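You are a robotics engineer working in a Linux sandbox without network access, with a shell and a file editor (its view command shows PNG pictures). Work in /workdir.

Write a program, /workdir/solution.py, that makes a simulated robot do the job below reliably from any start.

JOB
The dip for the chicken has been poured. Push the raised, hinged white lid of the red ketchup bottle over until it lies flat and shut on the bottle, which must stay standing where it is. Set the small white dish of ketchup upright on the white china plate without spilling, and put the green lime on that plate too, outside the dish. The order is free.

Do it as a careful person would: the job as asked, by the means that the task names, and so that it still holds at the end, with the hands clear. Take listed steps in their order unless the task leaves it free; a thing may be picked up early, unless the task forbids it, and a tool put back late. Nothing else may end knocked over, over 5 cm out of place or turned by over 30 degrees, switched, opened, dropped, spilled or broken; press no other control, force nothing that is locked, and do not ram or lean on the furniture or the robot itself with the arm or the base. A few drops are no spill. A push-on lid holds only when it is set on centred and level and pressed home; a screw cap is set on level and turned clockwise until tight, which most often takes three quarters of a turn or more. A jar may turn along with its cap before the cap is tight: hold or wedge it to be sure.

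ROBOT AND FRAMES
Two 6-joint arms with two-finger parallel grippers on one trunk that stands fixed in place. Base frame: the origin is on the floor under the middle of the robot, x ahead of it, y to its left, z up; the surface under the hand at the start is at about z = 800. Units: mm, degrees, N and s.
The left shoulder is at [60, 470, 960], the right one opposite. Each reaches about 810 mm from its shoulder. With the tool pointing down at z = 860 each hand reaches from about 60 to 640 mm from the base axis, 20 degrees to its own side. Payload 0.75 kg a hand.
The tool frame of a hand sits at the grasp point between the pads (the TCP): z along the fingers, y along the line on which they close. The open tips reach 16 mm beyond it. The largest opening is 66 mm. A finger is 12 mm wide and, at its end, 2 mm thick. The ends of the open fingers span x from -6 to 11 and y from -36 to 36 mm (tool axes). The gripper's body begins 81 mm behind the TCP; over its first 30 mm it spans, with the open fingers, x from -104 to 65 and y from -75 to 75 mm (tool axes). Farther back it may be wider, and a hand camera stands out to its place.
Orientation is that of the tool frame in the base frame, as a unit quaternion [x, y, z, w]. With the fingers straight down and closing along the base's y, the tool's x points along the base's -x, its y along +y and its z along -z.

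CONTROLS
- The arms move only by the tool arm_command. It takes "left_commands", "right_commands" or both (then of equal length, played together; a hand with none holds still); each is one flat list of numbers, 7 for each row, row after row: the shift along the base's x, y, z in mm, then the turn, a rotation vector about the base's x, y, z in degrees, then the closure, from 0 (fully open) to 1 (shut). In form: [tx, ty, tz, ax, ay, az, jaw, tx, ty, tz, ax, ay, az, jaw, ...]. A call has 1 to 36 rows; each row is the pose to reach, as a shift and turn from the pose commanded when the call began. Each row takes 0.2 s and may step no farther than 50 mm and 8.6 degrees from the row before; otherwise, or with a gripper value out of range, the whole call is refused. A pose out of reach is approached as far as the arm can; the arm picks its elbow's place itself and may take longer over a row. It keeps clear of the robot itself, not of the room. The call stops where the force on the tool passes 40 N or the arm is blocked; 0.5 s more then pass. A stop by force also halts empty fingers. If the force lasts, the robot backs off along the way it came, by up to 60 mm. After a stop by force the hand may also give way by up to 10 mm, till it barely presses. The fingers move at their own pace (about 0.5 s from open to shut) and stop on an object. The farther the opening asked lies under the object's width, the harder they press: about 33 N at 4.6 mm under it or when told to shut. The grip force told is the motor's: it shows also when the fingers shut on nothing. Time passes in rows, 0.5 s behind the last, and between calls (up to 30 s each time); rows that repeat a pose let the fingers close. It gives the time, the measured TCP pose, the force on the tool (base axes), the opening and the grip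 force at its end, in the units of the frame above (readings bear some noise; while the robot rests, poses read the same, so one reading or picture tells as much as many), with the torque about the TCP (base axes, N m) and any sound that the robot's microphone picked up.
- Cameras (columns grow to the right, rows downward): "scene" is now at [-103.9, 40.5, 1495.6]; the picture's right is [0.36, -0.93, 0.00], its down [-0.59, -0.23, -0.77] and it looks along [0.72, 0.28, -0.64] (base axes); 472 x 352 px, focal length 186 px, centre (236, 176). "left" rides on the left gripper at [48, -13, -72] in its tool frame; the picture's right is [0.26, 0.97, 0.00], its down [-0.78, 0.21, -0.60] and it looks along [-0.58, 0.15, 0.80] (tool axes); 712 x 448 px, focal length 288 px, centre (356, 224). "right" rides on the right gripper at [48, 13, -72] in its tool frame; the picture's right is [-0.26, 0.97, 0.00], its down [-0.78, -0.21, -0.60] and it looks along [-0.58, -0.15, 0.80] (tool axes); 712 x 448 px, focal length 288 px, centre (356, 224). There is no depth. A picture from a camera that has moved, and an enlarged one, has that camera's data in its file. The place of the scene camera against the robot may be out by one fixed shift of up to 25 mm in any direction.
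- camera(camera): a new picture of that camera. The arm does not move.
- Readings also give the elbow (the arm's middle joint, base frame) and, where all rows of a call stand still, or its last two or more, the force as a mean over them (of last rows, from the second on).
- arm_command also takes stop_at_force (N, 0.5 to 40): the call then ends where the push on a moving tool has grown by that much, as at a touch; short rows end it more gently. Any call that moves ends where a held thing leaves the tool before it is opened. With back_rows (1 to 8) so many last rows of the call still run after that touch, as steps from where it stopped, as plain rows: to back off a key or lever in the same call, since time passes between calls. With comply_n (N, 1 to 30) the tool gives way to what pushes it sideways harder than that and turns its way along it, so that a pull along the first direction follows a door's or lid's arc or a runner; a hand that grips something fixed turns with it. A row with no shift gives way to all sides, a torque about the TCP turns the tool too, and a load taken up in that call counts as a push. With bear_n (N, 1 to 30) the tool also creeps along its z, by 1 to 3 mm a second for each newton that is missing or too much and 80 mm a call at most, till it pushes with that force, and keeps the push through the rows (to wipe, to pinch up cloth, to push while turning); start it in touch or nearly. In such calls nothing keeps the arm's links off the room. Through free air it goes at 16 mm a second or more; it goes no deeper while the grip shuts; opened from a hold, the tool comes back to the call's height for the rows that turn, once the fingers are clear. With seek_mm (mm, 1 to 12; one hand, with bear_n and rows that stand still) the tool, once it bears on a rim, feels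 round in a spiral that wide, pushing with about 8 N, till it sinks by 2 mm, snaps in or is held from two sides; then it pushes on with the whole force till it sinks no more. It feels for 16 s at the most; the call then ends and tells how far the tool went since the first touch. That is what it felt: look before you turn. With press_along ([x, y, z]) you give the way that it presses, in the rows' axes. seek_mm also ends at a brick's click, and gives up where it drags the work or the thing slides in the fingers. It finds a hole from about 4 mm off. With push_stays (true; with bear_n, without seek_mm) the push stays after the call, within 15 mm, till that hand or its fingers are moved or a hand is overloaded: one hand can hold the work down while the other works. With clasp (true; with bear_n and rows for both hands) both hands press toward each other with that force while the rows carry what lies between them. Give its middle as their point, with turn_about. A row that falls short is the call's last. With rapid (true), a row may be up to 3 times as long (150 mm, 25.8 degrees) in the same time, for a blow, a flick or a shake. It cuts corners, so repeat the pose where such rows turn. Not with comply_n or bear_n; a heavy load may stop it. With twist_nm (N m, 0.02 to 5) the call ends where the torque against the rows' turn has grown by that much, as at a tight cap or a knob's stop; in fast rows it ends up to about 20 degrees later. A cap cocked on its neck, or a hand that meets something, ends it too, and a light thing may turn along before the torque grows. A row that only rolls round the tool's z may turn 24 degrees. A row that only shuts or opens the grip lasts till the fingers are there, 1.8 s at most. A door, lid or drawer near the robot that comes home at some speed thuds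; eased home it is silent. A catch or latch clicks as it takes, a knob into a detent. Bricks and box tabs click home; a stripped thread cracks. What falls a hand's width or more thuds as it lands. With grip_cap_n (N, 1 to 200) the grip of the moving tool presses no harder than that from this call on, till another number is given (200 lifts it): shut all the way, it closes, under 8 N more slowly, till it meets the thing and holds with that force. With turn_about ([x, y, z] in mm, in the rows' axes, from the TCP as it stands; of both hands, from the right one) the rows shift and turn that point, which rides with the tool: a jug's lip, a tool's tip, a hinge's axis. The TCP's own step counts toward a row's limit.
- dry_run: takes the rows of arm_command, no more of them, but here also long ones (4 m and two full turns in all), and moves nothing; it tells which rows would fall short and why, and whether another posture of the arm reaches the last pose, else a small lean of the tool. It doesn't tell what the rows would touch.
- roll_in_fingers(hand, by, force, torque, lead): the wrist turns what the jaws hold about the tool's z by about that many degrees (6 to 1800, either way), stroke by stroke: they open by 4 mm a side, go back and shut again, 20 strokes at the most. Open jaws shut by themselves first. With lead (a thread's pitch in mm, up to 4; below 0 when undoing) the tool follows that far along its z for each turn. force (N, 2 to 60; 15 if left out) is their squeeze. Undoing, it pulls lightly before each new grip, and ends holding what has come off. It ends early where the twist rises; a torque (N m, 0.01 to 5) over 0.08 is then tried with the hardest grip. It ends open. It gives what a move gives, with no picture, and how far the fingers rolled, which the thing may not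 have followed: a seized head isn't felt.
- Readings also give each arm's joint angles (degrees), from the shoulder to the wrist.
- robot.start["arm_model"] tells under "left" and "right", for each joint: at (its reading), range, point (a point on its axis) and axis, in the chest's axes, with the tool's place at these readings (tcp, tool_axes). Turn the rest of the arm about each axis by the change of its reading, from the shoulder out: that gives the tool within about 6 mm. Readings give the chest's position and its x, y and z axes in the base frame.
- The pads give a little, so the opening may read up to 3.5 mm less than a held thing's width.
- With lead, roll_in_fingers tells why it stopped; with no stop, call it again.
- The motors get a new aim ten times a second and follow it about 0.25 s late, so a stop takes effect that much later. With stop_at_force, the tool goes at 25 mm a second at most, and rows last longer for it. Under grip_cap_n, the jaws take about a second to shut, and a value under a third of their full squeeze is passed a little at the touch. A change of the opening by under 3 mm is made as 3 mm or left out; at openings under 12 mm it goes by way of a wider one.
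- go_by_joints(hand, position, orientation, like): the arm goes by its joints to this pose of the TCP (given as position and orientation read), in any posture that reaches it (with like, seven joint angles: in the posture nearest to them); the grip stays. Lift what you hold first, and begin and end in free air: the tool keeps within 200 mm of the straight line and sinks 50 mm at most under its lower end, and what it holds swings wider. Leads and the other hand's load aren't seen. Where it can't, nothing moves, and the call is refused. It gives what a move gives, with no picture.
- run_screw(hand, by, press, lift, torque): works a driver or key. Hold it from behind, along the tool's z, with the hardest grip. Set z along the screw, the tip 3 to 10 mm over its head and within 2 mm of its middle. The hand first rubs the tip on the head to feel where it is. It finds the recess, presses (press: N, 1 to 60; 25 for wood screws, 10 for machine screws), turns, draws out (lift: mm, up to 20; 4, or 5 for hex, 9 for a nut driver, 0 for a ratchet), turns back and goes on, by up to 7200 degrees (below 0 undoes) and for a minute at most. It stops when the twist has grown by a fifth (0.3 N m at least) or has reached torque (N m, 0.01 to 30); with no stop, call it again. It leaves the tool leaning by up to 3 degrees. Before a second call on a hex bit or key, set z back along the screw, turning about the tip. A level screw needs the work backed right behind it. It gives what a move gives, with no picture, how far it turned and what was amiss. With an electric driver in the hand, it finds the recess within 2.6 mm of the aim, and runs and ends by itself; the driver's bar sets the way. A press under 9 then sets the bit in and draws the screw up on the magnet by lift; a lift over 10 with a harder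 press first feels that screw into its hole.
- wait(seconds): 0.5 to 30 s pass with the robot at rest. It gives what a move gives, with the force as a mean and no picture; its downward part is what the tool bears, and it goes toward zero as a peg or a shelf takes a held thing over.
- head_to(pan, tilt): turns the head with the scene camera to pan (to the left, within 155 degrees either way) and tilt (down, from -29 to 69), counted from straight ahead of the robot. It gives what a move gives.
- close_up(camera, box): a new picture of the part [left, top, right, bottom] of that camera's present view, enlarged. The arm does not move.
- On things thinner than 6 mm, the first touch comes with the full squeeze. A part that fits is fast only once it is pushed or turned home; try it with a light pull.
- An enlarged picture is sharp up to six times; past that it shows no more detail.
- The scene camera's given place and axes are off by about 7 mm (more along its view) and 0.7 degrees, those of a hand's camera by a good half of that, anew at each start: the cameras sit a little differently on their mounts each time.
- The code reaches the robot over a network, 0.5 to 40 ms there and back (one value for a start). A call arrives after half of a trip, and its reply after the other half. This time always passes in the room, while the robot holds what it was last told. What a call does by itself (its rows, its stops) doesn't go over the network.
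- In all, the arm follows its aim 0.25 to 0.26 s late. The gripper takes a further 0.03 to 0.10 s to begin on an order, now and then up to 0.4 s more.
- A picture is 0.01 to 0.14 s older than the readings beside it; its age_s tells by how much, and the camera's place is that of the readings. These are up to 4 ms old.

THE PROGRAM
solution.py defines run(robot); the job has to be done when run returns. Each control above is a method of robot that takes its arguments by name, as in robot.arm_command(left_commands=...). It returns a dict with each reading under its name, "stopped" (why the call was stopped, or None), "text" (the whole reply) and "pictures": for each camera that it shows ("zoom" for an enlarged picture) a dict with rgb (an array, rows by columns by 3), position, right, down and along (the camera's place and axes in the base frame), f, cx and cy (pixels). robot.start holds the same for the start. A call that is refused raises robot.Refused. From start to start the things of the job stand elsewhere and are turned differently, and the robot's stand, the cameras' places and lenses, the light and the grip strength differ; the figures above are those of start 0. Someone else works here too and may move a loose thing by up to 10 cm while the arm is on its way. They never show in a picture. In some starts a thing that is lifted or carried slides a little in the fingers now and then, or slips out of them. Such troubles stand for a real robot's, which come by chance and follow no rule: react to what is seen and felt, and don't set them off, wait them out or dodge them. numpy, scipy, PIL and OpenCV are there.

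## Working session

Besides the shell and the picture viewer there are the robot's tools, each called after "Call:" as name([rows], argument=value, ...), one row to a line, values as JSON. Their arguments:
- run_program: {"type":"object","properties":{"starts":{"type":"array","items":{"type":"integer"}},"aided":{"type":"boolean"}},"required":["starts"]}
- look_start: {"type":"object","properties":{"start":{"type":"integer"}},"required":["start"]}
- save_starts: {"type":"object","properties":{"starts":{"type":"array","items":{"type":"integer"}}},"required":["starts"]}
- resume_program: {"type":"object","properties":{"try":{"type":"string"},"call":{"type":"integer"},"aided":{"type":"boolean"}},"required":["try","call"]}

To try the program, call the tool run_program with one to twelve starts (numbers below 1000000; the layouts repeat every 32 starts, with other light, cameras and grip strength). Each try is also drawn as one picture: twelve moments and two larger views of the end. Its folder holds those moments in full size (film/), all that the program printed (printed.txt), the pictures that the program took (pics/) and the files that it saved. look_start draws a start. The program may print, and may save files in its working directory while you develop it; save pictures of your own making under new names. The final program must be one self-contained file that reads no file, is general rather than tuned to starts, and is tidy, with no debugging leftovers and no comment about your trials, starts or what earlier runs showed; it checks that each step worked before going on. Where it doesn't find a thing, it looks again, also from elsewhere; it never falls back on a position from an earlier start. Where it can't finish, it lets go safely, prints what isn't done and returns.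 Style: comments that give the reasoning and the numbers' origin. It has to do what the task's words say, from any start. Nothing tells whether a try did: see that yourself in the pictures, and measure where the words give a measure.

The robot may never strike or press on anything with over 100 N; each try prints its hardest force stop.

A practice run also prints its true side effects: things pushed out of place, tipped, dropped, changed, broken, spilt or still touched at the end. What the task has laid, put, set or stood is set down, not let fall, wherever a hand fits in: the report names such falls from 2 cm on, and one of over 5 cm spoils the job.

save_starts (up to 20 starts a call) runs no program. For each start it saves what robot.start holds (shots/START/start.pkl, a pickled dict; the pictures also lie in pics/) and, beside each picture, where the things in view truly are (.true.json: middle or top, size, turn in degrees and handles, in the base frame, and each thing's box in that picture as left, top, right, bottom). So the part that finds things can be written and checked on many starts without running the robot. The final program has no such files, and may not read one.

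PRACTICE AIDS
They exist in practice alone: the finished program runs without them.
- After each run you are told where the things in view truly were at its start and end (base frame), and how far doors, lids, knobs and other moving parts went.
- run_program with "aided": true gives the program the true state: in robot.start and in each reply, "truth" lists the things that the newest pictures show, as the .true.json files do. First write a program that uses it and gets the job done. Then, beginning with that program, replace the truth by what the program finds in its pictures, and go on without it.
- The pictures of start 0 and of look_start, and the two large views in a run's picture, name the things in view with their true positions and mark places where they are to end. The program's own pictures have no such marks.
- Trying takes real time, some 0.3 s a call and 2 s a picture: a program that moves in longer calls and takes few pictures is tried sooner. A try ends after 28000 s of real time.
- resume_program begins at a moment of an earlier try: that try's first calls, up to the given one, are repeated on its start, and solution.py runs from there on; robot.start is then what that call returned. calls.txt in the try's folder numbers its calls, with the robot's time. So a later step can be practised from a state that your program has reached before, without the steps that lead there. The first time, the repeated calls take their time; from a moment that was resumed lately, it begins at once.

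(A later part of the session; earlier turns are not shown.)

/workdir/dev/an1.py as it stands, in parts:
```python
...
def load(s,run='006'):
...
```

Call:
run_program(starts=[124,125,126,127,128,129,130,131,132,133,134,135])

```text
start 124: the program ran to its end; ended at 135 s after 81 calls; force stops 0; side effects: none; picture: runs/028_start124/film.png
truly, at the start (base frame, mm): tomato ketchup bottle flip lid middle [431.0, -53.0, 1014.0], turned to 110.0 degrees (shut 0.0, open 150.0); dip dish middle [366.0, 428.0, 815.0], turned -44.0 degrees; serving plate middle [430.0, 127.0, 812.0], turned -90.0 degrees; lime middle [278.0, 165.0, 823.0], turned -40.0 degrees; tomato ketchup bottle middle [400.0, -53.0, 898.0], turned -90.0 degrees; skimmer middle [624.0, -305.0, 1054.0], turned 136.0 degrees; fried drumstick middle [615.0, -562.0, 936.0], turned -90.0 degrees; fried thigh middle [644.0, -495.0, 943.0], turned -90.0 degrees; left burner knob middle [575.0, -400.0, 858.0], turned to -0.0 degrees (shut 0.0, open 170.0); mesh colander middle [659.0, -552.0, 945.0], turned -90.0 degrees; long fried chicken piece middle [715.0, -386.0, 1072.0], turned -90.0 degrees; middle burner knob middle [567.0, -630.0, 858.0], turned to -0.0 degrees (shut 0.0, open 170.0); small fried chicken piece middle [692.0, -477.0, 944.0], turned -89.0 degrees; fried drumstick middle [681.0, -553.0, 938.0], turned -90.0 degrees
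truly, at the end (base frame, mm): tomato ketchup bottle flip lid middle [400.0, -53.0, 1000.0], turned to -0.0 degrees (shut 0.0, open 150.0); dip dish middle [457.0, 122.0, 821.0], turned -117.0 degrees; serving plate middle [430.0, 127.0, 812.0], turned -90.0 degrees; lime middle [386.0, 135.0, 837.0], turned -9.0 degrees; garlic bulb middle [540.0, 442.0, 826.0], turned -90.0 degrees; skimmer middle [624.0, -305.0, 1054.0], turned 136.0 degrees; fried drumstick middle [615.0, -562.0, 936.0], turned -90.0 degrees; fried thigh middle [644.0, -495.0, 943.0], turned -90.0 degrees; onion middle [590.0, 517.0, 839.0], turned -90.0 degrees; left burner knob middle [575.0, -400.0, 858.0], turned to -0.0 degrees (shut 0.0, open 170.0); mesh colander middle [659.0, -552.0, 945.0], turned -90.0 degrees; long fried chicken piece middle [715.0, -386.0, 1072.0], turned -90.0 degrees; middle burner knob middle [567.0, -630.0, 858.0], turned to -0.0 degrees (shut 0.0, open 170.0); small fried chicken piece middle [692.0, -477.0, 944.0], turned -89.0 degrees; fried drumstick middle [681.0, -553.0, 938.0], turned -90.0 degrees
truly, parts that move: tomato ketchup bottle flip lid turns from 0 (shut) to 150 (open) degrees: 110 at the start, -0 to 110 on the way, -0 at the end; left burner knob turns from 0 (shut) to 170 (open) degrees: -0 at the start, -0 to -0 on the way, -0 at the end; middle burner knob turns from 0 (shut) to 170 (open) degrees: -0 at the start, -0 to -0 on the way, -0 at the end; top left unit drawer slides from 0 (shut) to 595 (open) mm: 0 at the start, 0 to 0 on the way, 0 at the end; second left unit drawer slides from 0 (shut) to 595 (open) mm: 0 at the start, 0 to 0 on the way, 0 at the end

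start 125: the program ran to its end; ended at 144 s after 85 calls; force stops 0; side effects: none; picture: runs/028_start125/film.png
truly, at the start (base frame, mm): tomato ketchup bottle flip lid middle [431.0, -54.0, 1014.0], turned to 110.0 degrees (shut 0.0, open 150.0); dip dish middle [411.0, 361.0, 815.0], turned -44.0 degrees; serving plate middle [430.0, 126.0, 812.0], turned -90.0 degrees; lime middle [270.0, 164.0, 823.0], turned -111.0 degrees; tomato ketchup bottle middle [400.0, -54.0, 898.0], turned -90.0 degrees
truly, at the end (base frame, mm): tomato ketchup bottle flip lid middle [400.0, -54.0, 1000.0], turned to -0.0 degrees (shut 0.0, open 150.0); dip dish middle [456.0, 119.0, 821.0], turned -46.0 degrees; serving plate middle [430.0, 126.0, 812.0], turned -90.0 degrees; lime middle [389.0, 132.0, 832.0], turned -19.0 degrees; garlic bulb middle [540.0, 441.0, 826.0], turned -90.0 degrees; fried drumstick middle [615.0, -562.0, 936.0], turned -90.0 degrees; onion middle [590.0, 516.0, 839.0], turned -90.0 degrees; skimmer middle [624.0, -305.0, 1054.0], turned 136.0 degrees; fried thigh middle [644.0, -495.0, 943.0], turned -90.0 degrees; left burner knob middle [575.0, -400.0, 858.0], turned to -0.0 degrees (shut 0.0, open 170.0); middle burner knob middle [567.0, -630.0, 858.0], turned to -0.0 degrees (shut 0.0, open 170.0); mesh colander middle [659.0, -552.0, 945.0], turned -90.0 degrees
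truly, parts that move: tomato ketchup bottle flip lid turns from 0 (shut) to 150 (open) degrees: 110 at the start, -0 to 110 on the way, -0 at the end; left burner knob turns from 0 (shut) to 170 (open) degrees: -0 at the start, -0 to -0 on the way, -0 at the end; middle burner knob turns from 0 (shut) to 170 (open) degrees: -0 at the start, -0 to -0 on the way, -0 at the end; top left unit drawer slides from 0 (shut) to 595 (open) mm: 0 at the start, 0 to 0 on the way, 0 at the end; second left unit drawer slides from 0 (shut) to 595 (open) mm: 0 at the start, 0 to 0 on the way, 0 at the end

start 126: the program ran to its end; ended at 145 s after 81 calls; force stops 0; side effects: none; picture: runs/028_start126/film.png
truly, at the start (base frame, mm): tomato ketchup bottle flip lid middle [381.0, -95.0, 1014.0], turned to 110.0 degrees (shut 0.0, open 150.0); dip dish middle [245.0, 256.0, 815.0], turned 95.0 degrees; serving plate middle [380.0, 85.0, 812.0], turned -90.0 degrees; lime middle [224.0, 144.0, 823.0], turned -114.0 degrees; tomato ketchup bottle middle [350.0, -95.0, 898.0], turned -90.0 degrees; raw chicken plate middle [535.0, -150.0, 809.0], turned -90.0 degrees
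truly, at the end (base frame, mm): tomato ketchup bottle flip lid middle [350.0, -95.0, 1000.0], turned to -0.0 degrees (shut 0.0, open 150.0); dip dish middle [407.0, 79.0, 821.0], turned 98.0 degrees; serving plate middle [380.0, 85.0, 812.0], turned -90.0 degrees; lime middle [337.0, 92.0, 837.0], turned -10.0 degrees; garlic bulb middle [490.0, 400.0, 826.0], turned -90.0 degrees; skimmer middle [574.0, -355.0, 1054.0], turned 136.0 degrees; onion middle [540.0, 475.0, 839.0], turned -90.0 degrees; left burner knob middle [525.0, -450.0, 858.0], turned to -0.0 degrees (shut 0.0, open 170.0); fried drumstick middle [565.0, -612.0, 936.0], turned -90.0 degrees; fried thigh middle [594.0, -545.0, 943.0], turned -90.0 degrees; long fried chicken piece middle [665.0, -436.0, 1072.0], turned -90.0 degrees; mesh colander middle [609.0, -602.0, 945.0], turned -90.0 degrees; small fried chicken piece middle [642.0, -527.0, 944.0], turned -89.0 degrees; fried drumstick middle [631.0, -603.0, 938.0], turned -90.0 degrees; middle burner knob middle [517.0, -680.0, 858.0], turned to -0.0 degrees (shut 0.0, open 170.0); fried thigh middle [615.0, -661.0, 938.0], turned -90.0 degrees
truly, parts that move: tomato ketchup bottle flip lid turns from 0 (shut) to 150 (open) degrees: 110 at the start, -0 to 110 on the way, -0 at the end; left burner knob turns from 0 (shut) to 170 (open) degrees: -0 at the start, -0 to -0 on the way, -0 at the end; middle burner knob turns from 0 (shut) to 170 (open) degrees: -0 at the start, -0 to -0 on the way, -0 at the end

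start 127: the program ran to its end; ended at 156 s after 87 calls; force stops 0; side effects: none; picture: runs/028_start127/film.png
truly, at the start (base frame, mm): tomato ketchup bottle flip lid middle [481.0, -93.0, 1014.0], turned to 110.0 degrees (shut 0.0, open 150.0); dip dish middle [488.0, 393.0, 815.0], turned 125.0 degrees; serving plate middle [480.0, 87.0, 812.0], turned -90.0 degrees; lime middle [333.0, 128.0, 823.0], turned 126.0 degrees; tomato ketchup bottle middle [450.0, -93.0, 898.0], turned -90.0 degrees; fried drumstick middle [665.0, -612.0, 936.0], turned -90.0 degrees; middle burner knob middle [617.0, -680.0, 858.0], turned to -0.0 degrees (shut 0.0, open 170.0)
truly, at the end (base frame, mm): tomato ketchup bottle flip lid middle [450.0, -93.0, 1000.0], turned to -0.0 degrees (shut 0.0, open 150.0); dip dish middle [506.0, 81.0, 821.0], turned 105.0 degrees; serving plate middle [480.0, 87.0, 812.0], turned -90.0 degrees; lime middle [439.0, 92.0, 832.0], turned 178.0 degrees; garlic bulb middle [590.0, 402.0, 826.0], turned -90.0 degrees; fried drumstick middle [665.0, -612.0, 936.0], turned -90.0 degrees; middle burner knob middle [617.0, -680.0, 858.0], turned to -0.0 degrees (shut 0.0, open 170.0); onion middle [640.0, 477.0, 839.0], turned -90.0 degrees
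truly, parts that move: tomato ketchup bottle flip lid turns from 0 (shut) to 150 (open) degrees: 110 at the start, -0 to 110 on the way, -0 at the end; middle burner knob turns from 0 (shut) to 170 (open) degrees: -0 at the start, -0 to -0 on the way, -0 at the end; top left unit drawer slides from 0 (shut) to 595 (open) mm: 0 at the start, 0 to 0 on the way, 0 at the end; left burner knob turns from 0 (shut) to 170 (open) degrees: -0 at the start, -0 to -0 on the way, -0 at the end; second left unit drawer slides from 0 (shut) to 595 (open) mm: 0 at the start, 0 to 0 on the way, 0 at the end

start 128: the program ran to its end; ended at 134 s after 81 calls; force stops 0; side effects: none; picture: runs/028_start128/film.png
truly, at the start (base frame, mm): tomato ketchup bottle flip lid middle [481.0, -88.0, 1014.0], turned to 110.0 degrees (shut 0.0, open 150.0); dip dish middle [495.0, 276.0, 815.0], turned -70.0 degrees; serving plate middle [480.0, 92.0, 812.0], turned -90.0 degrees; lime middle [349.0, 246.0, 823.0], turned 93.0 degrees; tomato ketchup bottle middle [450.0, -88.0, 898.0], turned -90.0 degrees; fried drumstick middle [665.0, -612.0, 936.0], turned -90.0 degrees; middle burner knob middle [617.0, -680.0, 858.0], turned to -0.0 degrees (shut 0.0, open 170.0)
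truly, at the end (base frame, mm): tomato ketchup bottle flip lid middle [450.0, -88.0, 1000.0], turned to -0.0 degrees (shut 0.0, open 150.0); dip dish middle [505.0, 86.0, 821.0], turned -69.0 degrees; serving plate middle [480.0, 92.0, 812.0], turned -90.0 degrees; lime middle [437.0, 99.0, 835.0], turned 179.0 degrees; garlic bulb middle [590.0, 407.0, 826.0], turned -90.0 degrees; fried drumstick middle [665.0, -612.0, 936.0], turned -90.0 degrees; onion middle [640.0, 482.0, 839.0], turned -90.0 degrees; middle burner knob middle [617.0, -680.0, 858.0], turned to -0.0 degrees (shut 0.0, open 170.0)
truly, parts that move: tomato ketchup bottle flip lid turns from 0 (shut) to 150 (open) degrees: 110 at the start, -0 to 110 on the way, -0 at the end; middle burner knob turns from 0 (shut) to 170 (open) degrees: -0 at the start, -0 to -0 on the way, -0 at the end; top left unit drawer slides from 0 (shut) to 595 (open) mm: 0 at the start, 0 to 0 on the way, 0 at the end; left burner knob turns from 0 (shut) to 170 (open) degrees: -0 at the start, -0 to -0 on the way, -0 at the end; second left unit drawer slides from 0 (shut) to 595 (open) mm: 0 at the start, 0 to 0 on the way, 0 at the end; third left unit drawer slides from 0 (shut) to 595 (open) mm: 0 at the start, 0 to 0 on the way, 0 at the end

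start 129: the program ran to its end; ended at 140 s after 79 calls; force stops 0; side effects: none; picture: runs/028_start129/film.png
truly, at the start (base frame, mm): tomato ketchup bottle flip lid middle [431.0, 7.0, 1014.0], turned to 110.0 degrees (shut 0.0, open 150.0); dip dish middle [427.0, 396.0, 815.0], turned 150.0 degrees; serving plate middle [430.0, 187.0, 812.0], turned -90.0 degrees; lime middle [272.0, 227.0, 823.0], turned -135.0 degrees; tomato ketchup bottle middle [400.0, 7.0, 898.0], turned -90.0 degrees; skimmer middle [624.0, -305.0, 1054.0], turned 136.0 degrees; fried drumstick middle [615.0, -562.0, 936.0], turned -90.0 degrees; fried thigh middle [644.0, -495.0, 943.0], turned -90.0 degrees; left burner knob middle [575.0, -400.0, 858.0], turned to -0.0 degrees (shut 0.0, open 170.0); mesh colander middle [659.0, -552.0, 945.0], turned -90.0 degrees; long fried chicken piece middle [715.0, -386.0, 1072.0], turned -90.0 degrees; middle burner knob middle [567.0, -630.0, 858.0], turned to -0.0 degrees (shut 0.0, open 170.0); small fried chicken piece middle [692.0, -477.0, 944.0], turned -89.0 degrees; fried drumstick middle [681.0, -553.0, 938.0], turned -90.0 degrees; fried thigh middle [665.0, -611.0, 938.0], turned -90.0 degrees
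truly, at the end (base frame, mm): tomato ketchup bottle flip lid middle [400.0, 7.0, 1000.0], turned to -0.0 degrees (shut 0.0, open 150.0); dip dish middle [453.0, 180.0, 821.0], turned 73.0 degrees; serving plate middle [430.0, 187.0, 812.0], turned -90.0 degrees; lime middle [385.0, 199.0, 839.0], turned -12.0 degrees; garlic bulb middle [540.0, 502.0, 826.0], turned -90.0 degrees; skimmer middle [624.0, -305.0, 1054.0], turned 136.0 degrees; fried drumstick middle [615.0, -562.0, 936.0], turned -90.0 degrees; fried thigh middle [644.0, -495.0, 943.0], turned -90.0 degrees; left burner knob middle [575.0, -400.0, 858.0], turned to -0.0 degrees (shut 0.0, open 170.0); mesh colander middle [659.0, -552.0, 945.0], turned -90.0 degrees; onion middle [590.0, 577.0, 839.0], turned -90.0 degrees; long fried chicken piece middle [715.0, -386.0, 1072.0], turned -90.0 degrees; middle burner knob middle [567.0, -630.0, 858.0], turned to -0.0 degrees (shut 0.0, open 170.0); small fried chicken piece middle [692.0, -477.0, 944.0], turned -89.0 degrees; fried drumstick middle [681.0, -553.0, 938.0], turned -90.0 degrees
truly, parts that move: tomato ketchup bottle flip lid turns from 0 (shut) to 150 (open) degrees: 110 at the start, -0 to 110 on the way, -0 at the end; left burner knob turns from 0 (shut) to 170 (open) degrees: -0 at the start, -0 to -0 on the way, -0 at the end; middle burner knob turns from 0 (shut) to 170 (open) degrees: -0 at the start, -0 to -0 on the way, -0 at the end; top left unit drawer slides from 0 (shut) to 595 (open) mm: 0 at the start, 0 to 0 on the way, 0 at the end; second left unit drawer slides from 0 (shut) to 595 (open) mm: 0 at the start, 0 to 0 on the way, 0 at the end

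start 130: the program ran to its end; ended at 132 s after 85 calls; force stops 0; side effects: none; picture: runs/028_start130/film.png
truly, at the start (base frame, mm): tomato ketchup bottle flip lid middle [431.0, 5.0, 1014.0], turned to 110.0 degrees (shut 0.0, open 150.0); dip dish middle [446.0, 350.0, 815.0], turned -165.0 degrees; serving plate middle [430.0, 185.0, 812.0], turned -90.0 degrees; lime middle [291.0, 373.0, 823.0], turned -167.0 degrees; skimmer middle [624.0, -305.0, 1054.0], turned 136.0 degrees; fried drumstick middle [615.0, -562.0, 936.0], turned -90.0 degrees; tomato ketchup bottle middle [400.0, 5.0, 898.0], turned -90.0 degrees; fried thigh middle [644.0, -495.0, 943.0], turned -90.0 degrees; left burner knob middle [575.0, -400.0, 858.0], turned to -0.0 degrees (shut 0.0, open 170.0); mesh colander middle [659.0, -552.0, 945.0], turned -90.0 degrees; long fried chicken piece middle [715.0, -386.0, 1072.0], turned -90.0 degrees; middle burner knob middle [567.0, -630.0, 858.0], turned to -0.0 degrees (shut 0.0, open 170.0); small fried chicken piece middle [692.0, -477.0, 944.0], turned -89.0 degrees; fried drumstick middle [681.0, -553.0, 938.0], turned -90.0 degrees
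truly, at the end (base frame, mm): tomato ketchup bottle flip lid middle [400.0, 5.0, 1000.0], turned to -0.0 degrees (shut 0.0, open 150.0); dip dish middle [454.0, 183.0, 821.0], turned -163.0 degrees; serving plate middle [430.0, 185.0, 812.0], turned -90.0 degrees; lime middle [387.0, 185.0, 832.0], turned -167.0 degrees; garlic bulb middle [540.0, 500.0, 826.0], turned -90.0 degrees; skimmer middle [624.0, -305.0, 1054.0], turned 136.0 degrees; fried drumstick middle [615.0, -562.0, 936.0], turned -90.0 degrees; fried thigh middle [644.0, -495.0, 943.0], turned -90.0 degrees; left burner knob middle [575.0, -400.0, 858.0], turned to -0.0 degrees (shut 0.0, open 170.0); mesh colander middle [659.0, -552.0, 945.0], turned -90.0 degrees; long fried chicken piece middle [715.0, -386.0, 1072.0], turned -90.0 degrees; onion middle [590.0, 575.0, 839.0], turned -90.0 degrees; middle burner knob middle [567.0, -630.0, 858.0], turned to -0.0 degrees (shut 0.0, open 170.0); small fried chicken piece middle [692.0, -477.0, 944.0], turned -89.0 degrees; fried drumstick middle [681.0, -553.0, 938.0], turned -90.0 degrees
truly, parts that move: tomato ketchup bottle flip lid turns from 0 (shut) to 150 (open) degrees: 110 at the start, -0 to 110 on the way, -0 at the end; left burner knob turns from 0 (shut) to 170 (open) degrees: -0 at the start, -0 to -0 on the way, -0 at the end; middle burner knob turns from 0 (shut) to 170 (open) degrees: -0 at the start, -0 to -0 on the way, -0 at the end; top left unit drawer slides from 0 (shut) to 595 (open) mm: 0 at the start, 0 to 0 on the way, 0 at the end; red pressure pin slides from 0 (shut) to 7 (open) mm: -0 at the start, -0 to -0 on the way, -0 at the end; second left unit drawer slides from 0 (shut) to 595 (open) mm: 0 at the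 start, 0 to 0 on the way, 0 at the end

start 131: the program ran to its end; ended at 154 s after 95 calls; force stops 0; side effects: none; picture: runs/028_start131/film.png
truly, at the start (base frame, mm): tomato ketchup bottle flip lid middle [431.0, 49.0, 1014.0], turned to 110.0 degrees (shut 0.0, open 150.0); dip dish middle [444.0, 403.0, 815.0], turned -30.0 degrees; serving plate middle [429.0, 209.0, 812.0], turned -177.0 degrees; lime middle [263.0, 376.0, 823.0], turned 100.0 degrees; garlic bulb middle [540.0, 544.0, 826.0], turned -90.0 degrees; fried drumstick middle [615.0, -512.0, 936.0], turned -90.0 degrees; fried thigh middle [644.0, -445.0, 943.0], turned -90.0 degrees; skimmer middle [624.0, -255.0, 1054.0], turned 136.0 degrees; middle burner knob middle [567.0, -580.0, 858.0], turned to -0.0 degrees (shut 0.0, open 170.0); mesh colander middle [659.0, -502.0, 945.0], turned -90.0 degrees; left burner knob middle [575.0, -350.0, 858.0], turned to -0.0 degrees (shut 0.0, open 170.0); onion middle [590.0, 619.0, 839.0], turned -90.0 degrees; fried thigh middle [665.0, -561.0, 938.0], turned -90.0 degrees; fried drumstick middle [681.0, -503.0, 938.0], turned -90.0 degrees; long fried chicken piece middle [715.0, -336.0, 1072.0], turned -90.0 degrees; small fried chicken piece middle [692.0, -427.0, 944.0], turned -89.0 degrees
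truly, at the end (base frame, mm): tomato ketchup bottle flip lid middle [400.0, 49.0, 1000.0], turned to -0.0 degrees (shut 0.0, open 150.0); dip dish middle [454.0, 201.0, 821.0], turned -122.0 degrees; serving plate middle [429.0, 209.0, 812.0], turned -177.0 degrees; lime middle [389.0, 222.0, 834.0], turned 174.0 degrees; fried drumstick middle [615.0, -512.0, 936.0], turned -90.0 degrees; garlic bulb middle [540.0, 544.0, 826.0], turned -90.0 degrees; fried thigh middle [644.0, -445.0, 943.0], turned -90.0 degrees; skimmer middle [624.0, -255.0, 1054.0], turned 136.0 degrees; middle burner knob middle [567.0, -580.0, 858.0], turned to -0.0 degrees (shut 0.0, open 170.0); mesh colander middle [659.0, -502.0, 945.0], turned -90.0 degrees; tomato ketchup bottle middle [400.0, 49.0, 898.0], turned -90.0 degrees; left burner knob middle [575.0, -350.0, 858.0], turned to -0.0 degrees (shut 0.0, open 170.0); fried thigh middle [665.0, -561.0, 938.0], turned -90.0 degrees; fried drumstick middle [681.0, -503.0, 938.0], turned -90.0 degrees; long fried chicken piece middle [715.0, -336.0, 1072.0], turned -90.0 degrees; small fried chicken piece middle [692.0, -427.0, 944.0], turned -89.0 degrees
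truly, parts that move: tomato ketchup bottle flip lid turns from 0 (shut) to 150 (open) degrees: 110 at the start, -0 to 110 on the way, -0 at the end; middle burner knob turns from 0 (shut) to 170 (open) degrees: -0 at the start, -0 to -0 on the way, -0 at the end; left burner knob turns from 0 (shut) to 170 (open) degrees: -0 at the start, -0 to -0 on the way, -0 at the end; top left unit drawer slides from 0 (shut) to 595 (open) mm: 0 at the start, 0 to 0 on the way, 0 at the end; second left unit drawer slides from 0 (shut) to 595 (open) mm: 0 at the start, 0 to 0 on the way, 0 at the end
serve: the arm was stopped: stopped in row 5 (left hand): the held thing left the tool; the commanded pose is now the measured one
serve: the dish has slipped out of the fingers

start 132: the program ran to its end; ended at 147 s after 81 calls; force stops 0; side effects: none; picture: runs/028_start132/film.png
truly, at the start (base frame, mm): tomato ketchup bottle flip lid middle [430.0, -31.0, 1014.0], turned to 110.0 degrees (shut 0.0, open 150.0); dip dish middle [492.0, 319.0, 815.0], turned 97.0 degrees; serving plate middle [430.0, 149.0, 812.0], turned -90.0 degrees; lime middle [292.0, 292.0, 823.0], turned -94.0 degrees; fried drumstick middle [615.0, -562.0, 936.0], turned -90.0 degrees; middle burner knob middle [567.0, -630.0, 858.0], turned to -0.0 degrees (shut 0.0, open 170.0); fried thigh middle [665.0, -611.0, 938.0], turned -90.0 degrees; mesh colander middle [659.0, -552.0, 945.0], turned -90.0 degrees; fried thigh middle [644.0, -495.0, 943.0], turned -90.0 degrees; right burner knob middle [561.0, -793.0, 858.0], turned to -0.0 degrees (shut 0.0, open 170.0); fried drumstick middle [681.0, -553.0, 938.0], turned -90.0 degrees; tomato ketchup bottle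 middle [400.0, -31.0, 898.0], turned -90.0 degrees; small fried chicken piece middle [692.0, -477.0, 944.0], turned -89.0 degrees; small fried chicken piece middle [715.0, -524.0, 935.0], turned -90.0 degrees; left burner knob middle [575.0, -400.0, 858.0], turned to -0.0 degrees (shut 0.0, open 170.0); skimmer middle [624.0, -305.0, 1054.0], turned 136.0 degrees
truly, at the end (base frame, mm): tomato ketchup bottle flip lid middle [400.0, -31.0, 1000.0], turned to -0.0 degrees (shut 0.0, open 150.0); dip dish middle [460.0, 147.0, 822.0], turned 97.0 degrees; serving plate middle [430.0, 149.0, 812.0], turned -90.0 degrees; lime middle [388.0, 149.0, 835.0], turned -1.0 degrees; fried drumstick middle [615.0, -562.0, 936.0], turned -90.0 degrees; middle burner knob middle [567.0, -630.0, 858.0], turned to -0.0 degrees (shut 0.0, open 170.0); fried thigh middle [665.0, -611.0, 938.0], turned -90.0 degrees; mesh colander middle [659.0, -552.0, 945.0], turned -90.0 degrees; fried thigh middle [644.0, -495.0, 943.0], turned -90.0 degrees; right burner knob middle [561.0, -793.0, 858.0], turned to -0.0 degrees (shut 0.0, open 170.0); fried drumstick middle [681.0, -553.0, 938.0], turned -90.0 degrees; garlic bulb middle [540.0, 464.0, 826.0], turned -90.0 degrees; small fried chicken piece middle [692.0, -477.0, 944.0], turned -89.0 degrees; small fried chicken piece middle [715.0, -524.0, 935.0], turned -90.0 degrees; left burner knob middle [575.0, -400.0, 858.0], turned to -0.0 degrees (shut 0.0, open 170.0); skimmer middle [624.0, -305.0, 1054.0], turned 136.0 degrees
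truly, parts that move: tomato ketchup bottle flip lid turns from 0 (shut) to 150 (open) degrees: 110 at the start, -0 to 110 on the way, -0 at the end; middle burner knob turns from 0 (shut) to 170 (open) degrees: -0 at the start, -0 to -0 on the way, -0 at the end; right burner knob turns from 0 (shut) to 170 (open) degrees: -0 at the start, -0 to -0 on the way, -0 at the end; left burner knob turns from 0 (shut) to 170 (open) degrees: -0 at the start, -0 to -0 on the way, -0 at the end; top left unit drawer slides from 0 (shut) to 595 (open) mm: 0 at the start, 0 to 0 on the way, 0 at the end; second left unit drawer slides from 0 (shut) to 595 (open) mm: 0 at the start, 0 to 0 on the way, 0 at the end

start 133: the program ran to its end; ended at 149 s after 84 calls; force stops 0; side effects: none; picture: runs/028_start133/film.png
truly, at the start (base frame, mm): tomato ketchup bottle flip lid middle [481.0, -52.0, 1014.0], turned to 110.0 degrees (shut 0.0, open 150.0); dip dish middle [324.0, 307.0, 815.0], turned -89.0 degrees; serving plate middle [495.0, 131.0, 812.0], turned 1.0 degrees; lime middle [348.0, 121.0, 823.0], turned 65.0 degrees; tomato ketchup bottle middle [450.0, -52.0, 898.0], turned -90.0 degrees; fried drumstick middle [665.0, -562.0, 936.0], turned -90.0 degrees; skimmer middle [674.0, -305.0, 1054.0], turned 136.0 degrees; left burner knob middle [625.0, -400.0, 858.0], turned to -0.0 degrees (shut 0.0, open 170.0); fried thigh middle [694.0, -495.0, 943.0], turned -90.0 degrees
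truly, at the end (base frame, mm): tomato ketchup bottle flip lid middle [450.0, -52.0, 1000.0], turned to -0.0 degrees (shut 0.0, open 150.0); dip dish middle [521.0, 125.0, 821.0], turned -84.0 degrees; serving plate middle [495.0, 131.0, 812.0], turned 1.0 degrees; lime middle [455.0, 145.0, 832.0], turned 1.0 degrees; garlic bulb middle [590.0, 443.0, 826.0], turned -90.0 degrees; fried drumstick middle [665.0, -562.0, 936.0], turned -90.0 degrees; skimmer middle [674.0, -305.0, 1054.0], turned 136.0 degrees; onion middle [640.0, 518.0, 839.0], turned -90.0 degrees
truly, parts that move: tomato ketchup bottle flip lid turns from 0 (shut) to 150 (open) degrees: 110 at the start, -0 to 110 on the way, -0 at the end; left burner knob turns from 0 (shut) to 170 (open) degrees: -0 at the start, -0 to -0 on the way, -0 at the end; top left unit drawer slides from 0 (shut) to 595 (open) mm: 0 at the start, 0 to 0 on the way, 0 at the end; red pressure pin slides from 0 (shut) to 7 (open) mm: -0 at the start, -0 to -0 on the way, -0 at the end; second left unit drawer slides from 0 (shut) to 595 (open) mm: 0 at the start, 0 to 0 on the way, 0 at the end

start 134: the program ran to its end; ended at 134 s after 80 calls; force stops 0; side effects: none; picture: runs/028_start134/film.png
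truly, at the start (base frame, mm): tomato ketchup bottle flip lid middle [480.0, -75.0, 1014.0], turned to 110.0 degrees (shut 0.0, open 150.0); dip dish middle [436.0, 310.0, 815.0], turned -169.0 degrees; serving plate middle [480.0, 105.0, 812.0], turned -90.0 degrees; lime middle [319.0, 142.0, 823.0], turned 21.0 degrees; tomato ketchup bottle middle [450.0, -75.0, 898.0], turned -90.0 degrees; middle burner knob middle [617.0, -630.0, 858.0], turned to -0.0 degrees (shut 0.0, open 170.0); fried drumstick middle [665.0, -562.0, 936.0], turned -90.0 degrees
truly, at the end (base frame, mm): tomato ketchup bottle flip lid middle [450.0, -75.0, 1000.0], turned to -0.0 degrees (shut 0.0, open 150.0); dip dish middle [504.0, 102.0, 821.0], turned 126.0 degrees; serving plate middle [480.0, 105.0, 812.0], turned -90.0 degrees; lime middle [434.0, 111.0, 838.0], turned -2.0 degrees; garlic bulb middle [590.0, 420.0, 826.0], turned -90.0 degrees; middle burner knob middle [617.0, -630.0, 858.0], turned to -0.0 degrees (shut 0.0, open 170.0); fried drumstick middle [665.0, -562.0, 936.0], turned -90.0 degrees; onion middle [640.0, 495.0, 839.0], turned -90.0 degrees
truly, parts that move: tomato ketchup bottle flip lid turns from 0 (shut) to 150 (open) degrees: 110 at the start, -0 to 110 on the way, -0 at the end; middle burner knob turns from 0 (shut) to 170 (open) degrees: -0 at the start, -0 to -0 on the way, -0 at the end; top left unit drawer slides from 0 (shut) to 595 (open) mm: 0 at the start, 0 to 0 on the way, 0 at the end; red pressure pin slides from 0 (shut) to 7 (open) mm: -0 at the start, -0 to -0 on the way, -0 at the end; left burner knob turns from 0 (shut) to 170 (open) degrees: -0 at the start, -0 to -0 on the way, -0 at the end; second left unit drawer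 slides from 0 (shut) to 595 (open) mm: 0 at the start, 0 to 0 on the way, 0 at the end

start 135: the program ran to its end; ended at 147 s after 85 calls; force stops 0; side effects: none; picture: runs/028_start135/film.png
truly, at the start (base frame, mm): tomato ketchup bottle flip lid middle [481.0, 27.0, 1014.0], turned to 110.0 degrees (shut 0.0, open 150.0); dip dish middle [354.0, 429.0, 815.0], turned 64.0 degrees; serving plate middle [480.0, 207.0, 812.0], turned -90.0 degrees; lime middle [458.0, 386.0, 823.0], turned -119.0 degrees; garlic bulb middle [590.0, 522.0, 826.0], turned -90.0 degrees; skimmer middle [674.0, -355.0, 1054.0], turned 136.0 degrees; left burner knob middle [625.0, -450.0, 858.0], turned to -0.0 degrees (shut 0.0, open 170.0); fried drumstick middle [665.0, -612.0, 936.0], turned -90.0 degrees
truly, at the end (base frame, mm): tomato ketchup bottle flip lid middle [450.0, 27.0, 1000.0], turned to -0.0 degrees (shut 0.0, open 150.0); dip dish middle [505.0, 205.0, 821.0], turned -4.0 degrees; serving plate middle [480.0, 207.0, 812.0], turned -90.0 degrees; lime middle [438.0, 200.0, 832.0], turned 175.0 degrees; garlic bulb middle [590.0, 522.0, 826.0], turned -90.0 degrees; skimmer middle [674.0, -355.0, 1054.0], turned 136.0 degrees; left burner knob middle [625.0, -450.0, 858.0], turned to -0.0 degrees (shut 0.0, open 170.0); fried drumstick middle [665.0, -612.0, 936.0], turned -90.0 degrees
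truly, parts that move: tomato ketchup bottle flip lid turns from 0 (shut) to 150 (open) degrees: 110 at the start, -0 to 110 on the way, -0 at the end; left burner knob turns from 0 (shut) to 170 (open) degrees: -0 at the start, -0 to -0 on the way, -0 at the end; top left unit drawer slides from 0 (shut) to 595 (open) mm: 0 at the start, 0 to 0 on the way, 0 at the end; second left unit drawer slides from 0 (shut) to 595 (open) mm: 0 at the start, 0 to 0 on the way, 0 at the end
```

View /workdir/runs/028_start131/film.png

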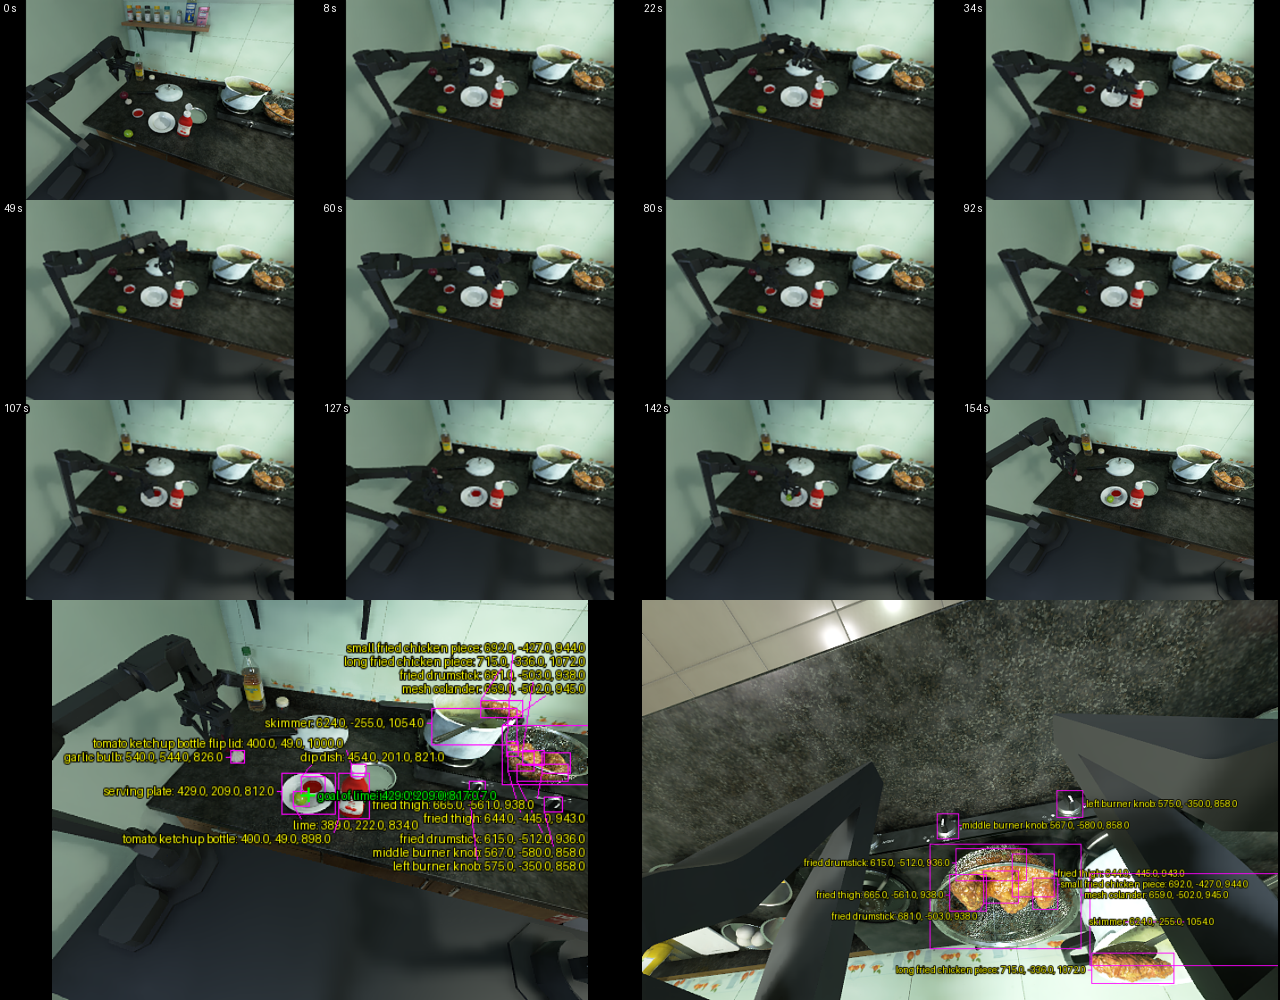

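```bash
cd /workdir && cat runs/028_start131/printed.txt; echo ----; cut -c1-220 runs/028_start131/calls.txt | sed -n 35,75p; ls runs/028_start131 runs/028_start131/pics | head -80; for s in 124 125 126 127 128 129 130 132 133 134 135; do echo "== $s"; cat runs/028_start$s/printed.txt; done
```

```text
serve: the arm was stopped: stopped in row 5 (left hand): the held thing left the tool; the commanded pose is now the measured one
serve: the dish has slipped out of the fingers
----
35 66.5 s arm_command
36 66.6 s camera
37 69.6 s arm_command
38 69.7 s camera
39 71.3 s arm_command
40 71.3 s camera
41 72.9 s arm_command
42 72.9 s camera
43 74.1 s arm_command
44 76.0 s arm_command
45 77.4 s arm_command
46 77.4 s camera
47 79.9 s arm_command
48 80.6 s go_by_joints
49 81.8 s arm_command
50 83.7 s arm_command
51 83.7 s camera
52 86.0 s arm_command
53 86.0 s camera
54 87.8 s arm_command
55 87.8 s camera
56 89.4 s arm_command
57 89.4 s camera
58 90.4 s arm_command
59 92.4 s arm_command
60 93.7 s arm_command
61 93.7 s camera
62 95.8 s arm_command
63 101.0 s arm_command
64 101.0 s camera
65 103.4 s arm_command
66 103.4 s camera
67 105.8 s arm_command
68 107.1 s arm_command
69 109.3 s arm_command
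70 110.2 s arm_command
71 116.9 s arm_command
72 117.0 s camera
73 118.2 s arm_command
74 118.2 s camera
75 121.5 s arm_command
runs/028_start131:
calls.txt
film
film.png
pics
printed.txt
solution.py

runs/028_start131/pics:
000_left.json
000_left.png
000_right.json
000_right.png
000_scene.json
000_scene.png
004_scene.json
004_scene.png
007_left.json
007_left.png
009_left.json
009_left.png
010_zoom.json
010_zoom.png
011_left.json
011_left.png
013_left.json
013_left.png
019_left.json
019_left.png
023_left.json
023_left.png
031_left.json
031_left.png
033_left.json
033_left.png
041_left.json
041_left.png
046_left.json
046_left.png
048_left.json
048_left.png
050_left.json
050_left.png
053_left.json
053_left.png
057_left.json
057_left.png
063_left.json
063_left.png
066_left.json
066_left.png
068_left.json
068_left.png
070_left.json
070_left.png
075_left.json
075_left.png
079_left.json
079_left.png
081_left.json
081_left.png
089_left.json
089_left.png
091_left.json
091_left.png
093_left.json
093_left.png
097_left.json
097_left.png
102_left.json
102_left.png
105_left.json
105_left.png
108_left.json
108_left.png
115_left.json
115_left.png
== 124
== 125
== 126
== 127
== 128
== 129
== 130
== 132
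== 133
== 134
== 135
```

```bash
cd /workdir && python3 - <<'E'
import glob,cv2,numpy as np
ims=[]
for s in range(124,136):
    f=sorted(glob.glob(f'runs/028_start{s}/pics/*left*.png'))[-1]
    im=cv2.imread(f); im=cv2.resize(im,(534,336))
    cv2.putText(im,str(s),(8,28),0,0.9,(0,255,255),2); ims.append(im); print(f)
cv2.imwrite('dev/ends028.png',np.vstack([np.hstack(ims[i:i+3]) for i in range(0,12,3)]))
E
```

```text
runs/028_start124/pics/098_left.png
runs/028_start125/pics/104_left.png
runs/028_start126/pics/101_left.png
runs/028_start127/pics/106_left.png
runs/028_start128/pics/099_left.png
runs/028_start129/pics/096_left.png
runs/028_start130/pics/103_left.png
runs/028_start131/pics/115_left.png
runs/028_start132/pics/099_left.png
runs/028_start133/pics/102_left.png
runs/028_start134/pics/098_left.png
runs/028_start135/pics/103_left.png
```

View /workdir/dev/ends028.png

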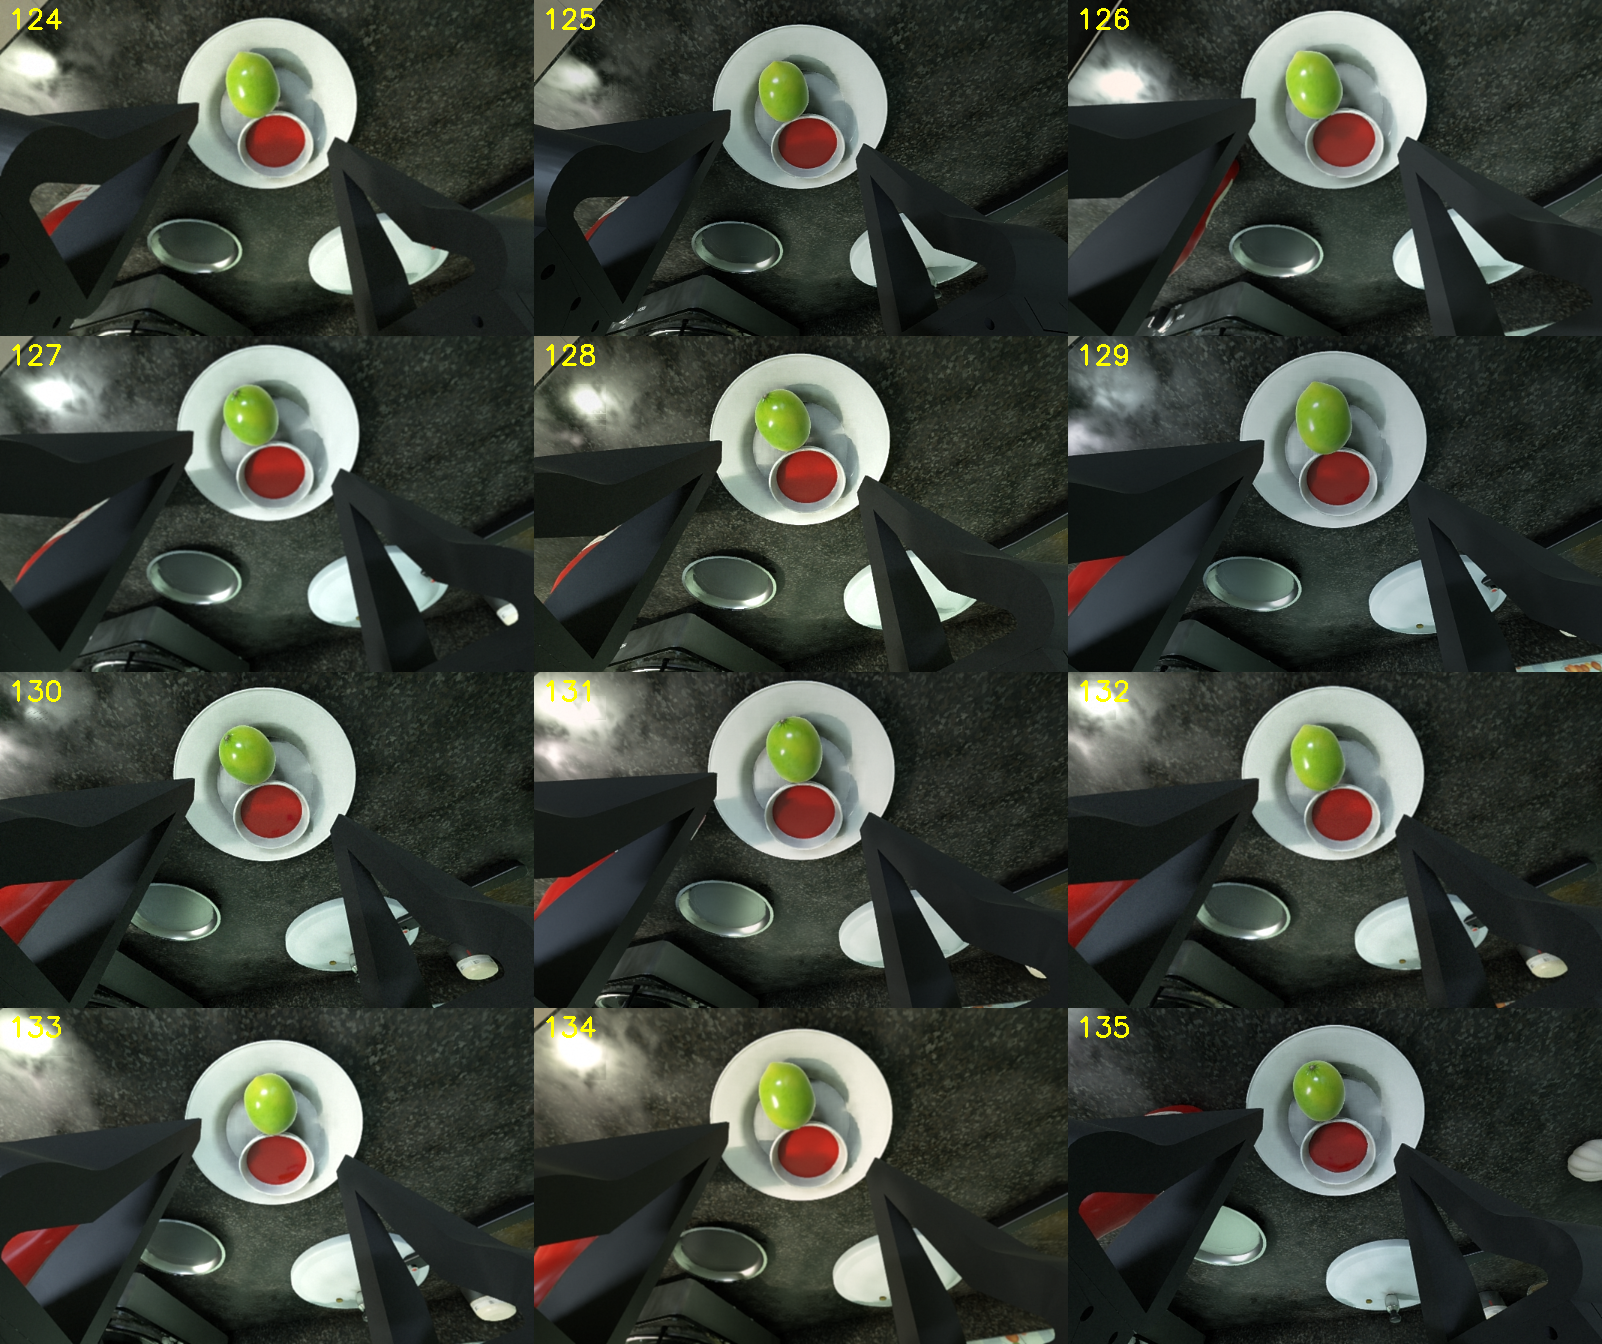

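```bash
cd /workdir && python3 - <<'E'
import cv2,numpy as np,json
ims=[]
for n in ['053','057','063','066','068','070']:
    f=f'runs/028_start131/pics/{n}_left.png'
    im=cv2.resize(cv2.imread(f),(534,336))
    j=json.load(open(f.replace('.png','.json')))
    print(n,{k:j[k] for k in j if k in('position','clock','age_s')})
    cv2.putText(im,n,(8,28),0,0.9,(0,255,255),2); ims.append(im)
cv2.imwrite('dev/slip131.png',np.vstack([np.hstack(ims[i:i+3]) for i in range(0,6,3)]))
E
grep -n "slipped" solution.py; grep -nE "^(CARRY|LIFT|DISH)[A-Z_]* *=" solution.py
```

```text
053 {'position': [369.4, 370.4, 912.5], 'age_s': 0.043}
057 {'position': [369.4, 374.4, 917.2], 'age_s': 0.021}
063 {'position': [338.9, 251.6, 1044.8], 'age_s': 0.024}
066 {'position': [373.0, 411.9, 979.6], 'age_s': 0.026}
068 {'position': [351.6, 374.4, 934.9], 'age_s': 0.021}
070 {'position': [349.2, 379.3, 910.5], 'age_s': 0.04}
1061:            raise Setback("the %s has slipped out of the fingers" % thing)
76:DISH = turned([(42.5, 29.3), (41.7, 30), (40.3, 22), (36.5, 14), (30, 6)])
77:DISH_MOUTH = circle(39.7, 29.7)
510:DISH_OFF_MIDDLE = 24.0
```

View /workdir/dev/slip131.png

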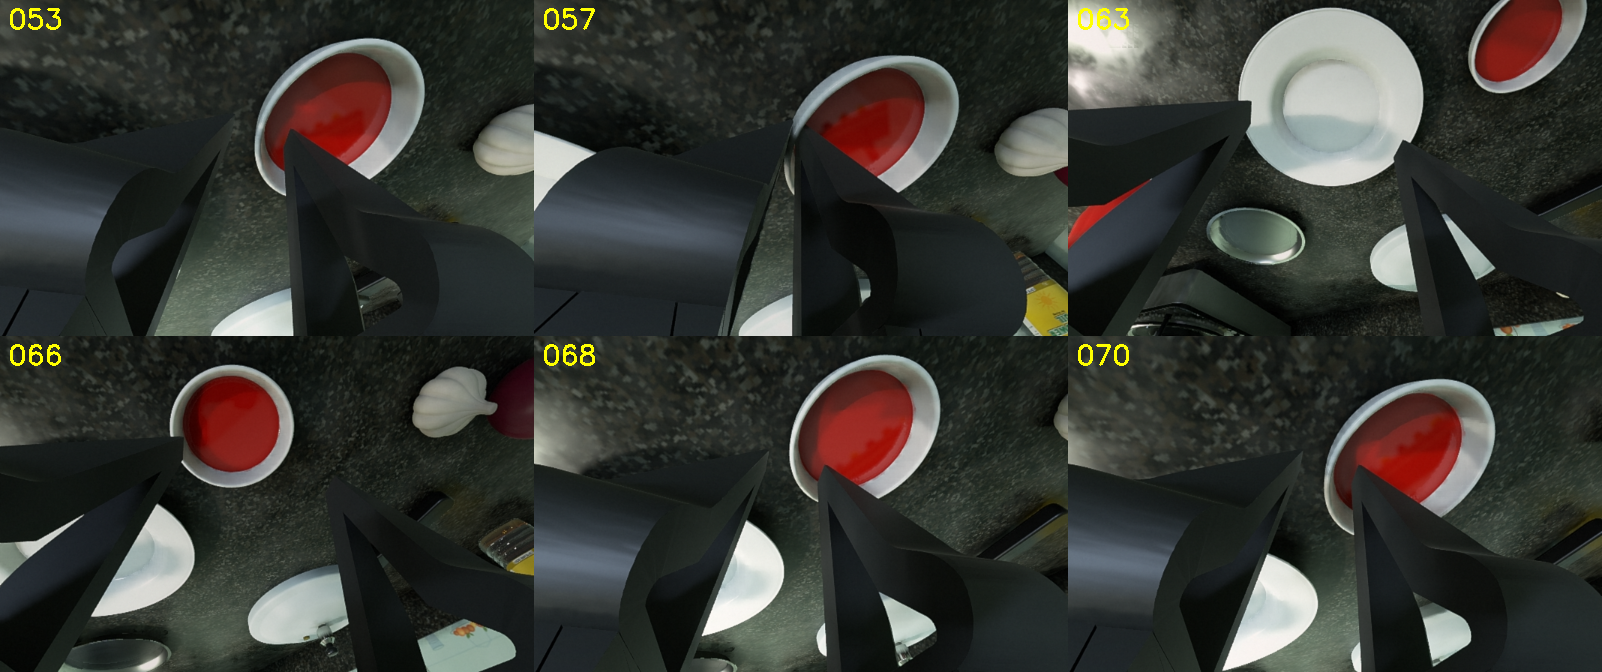

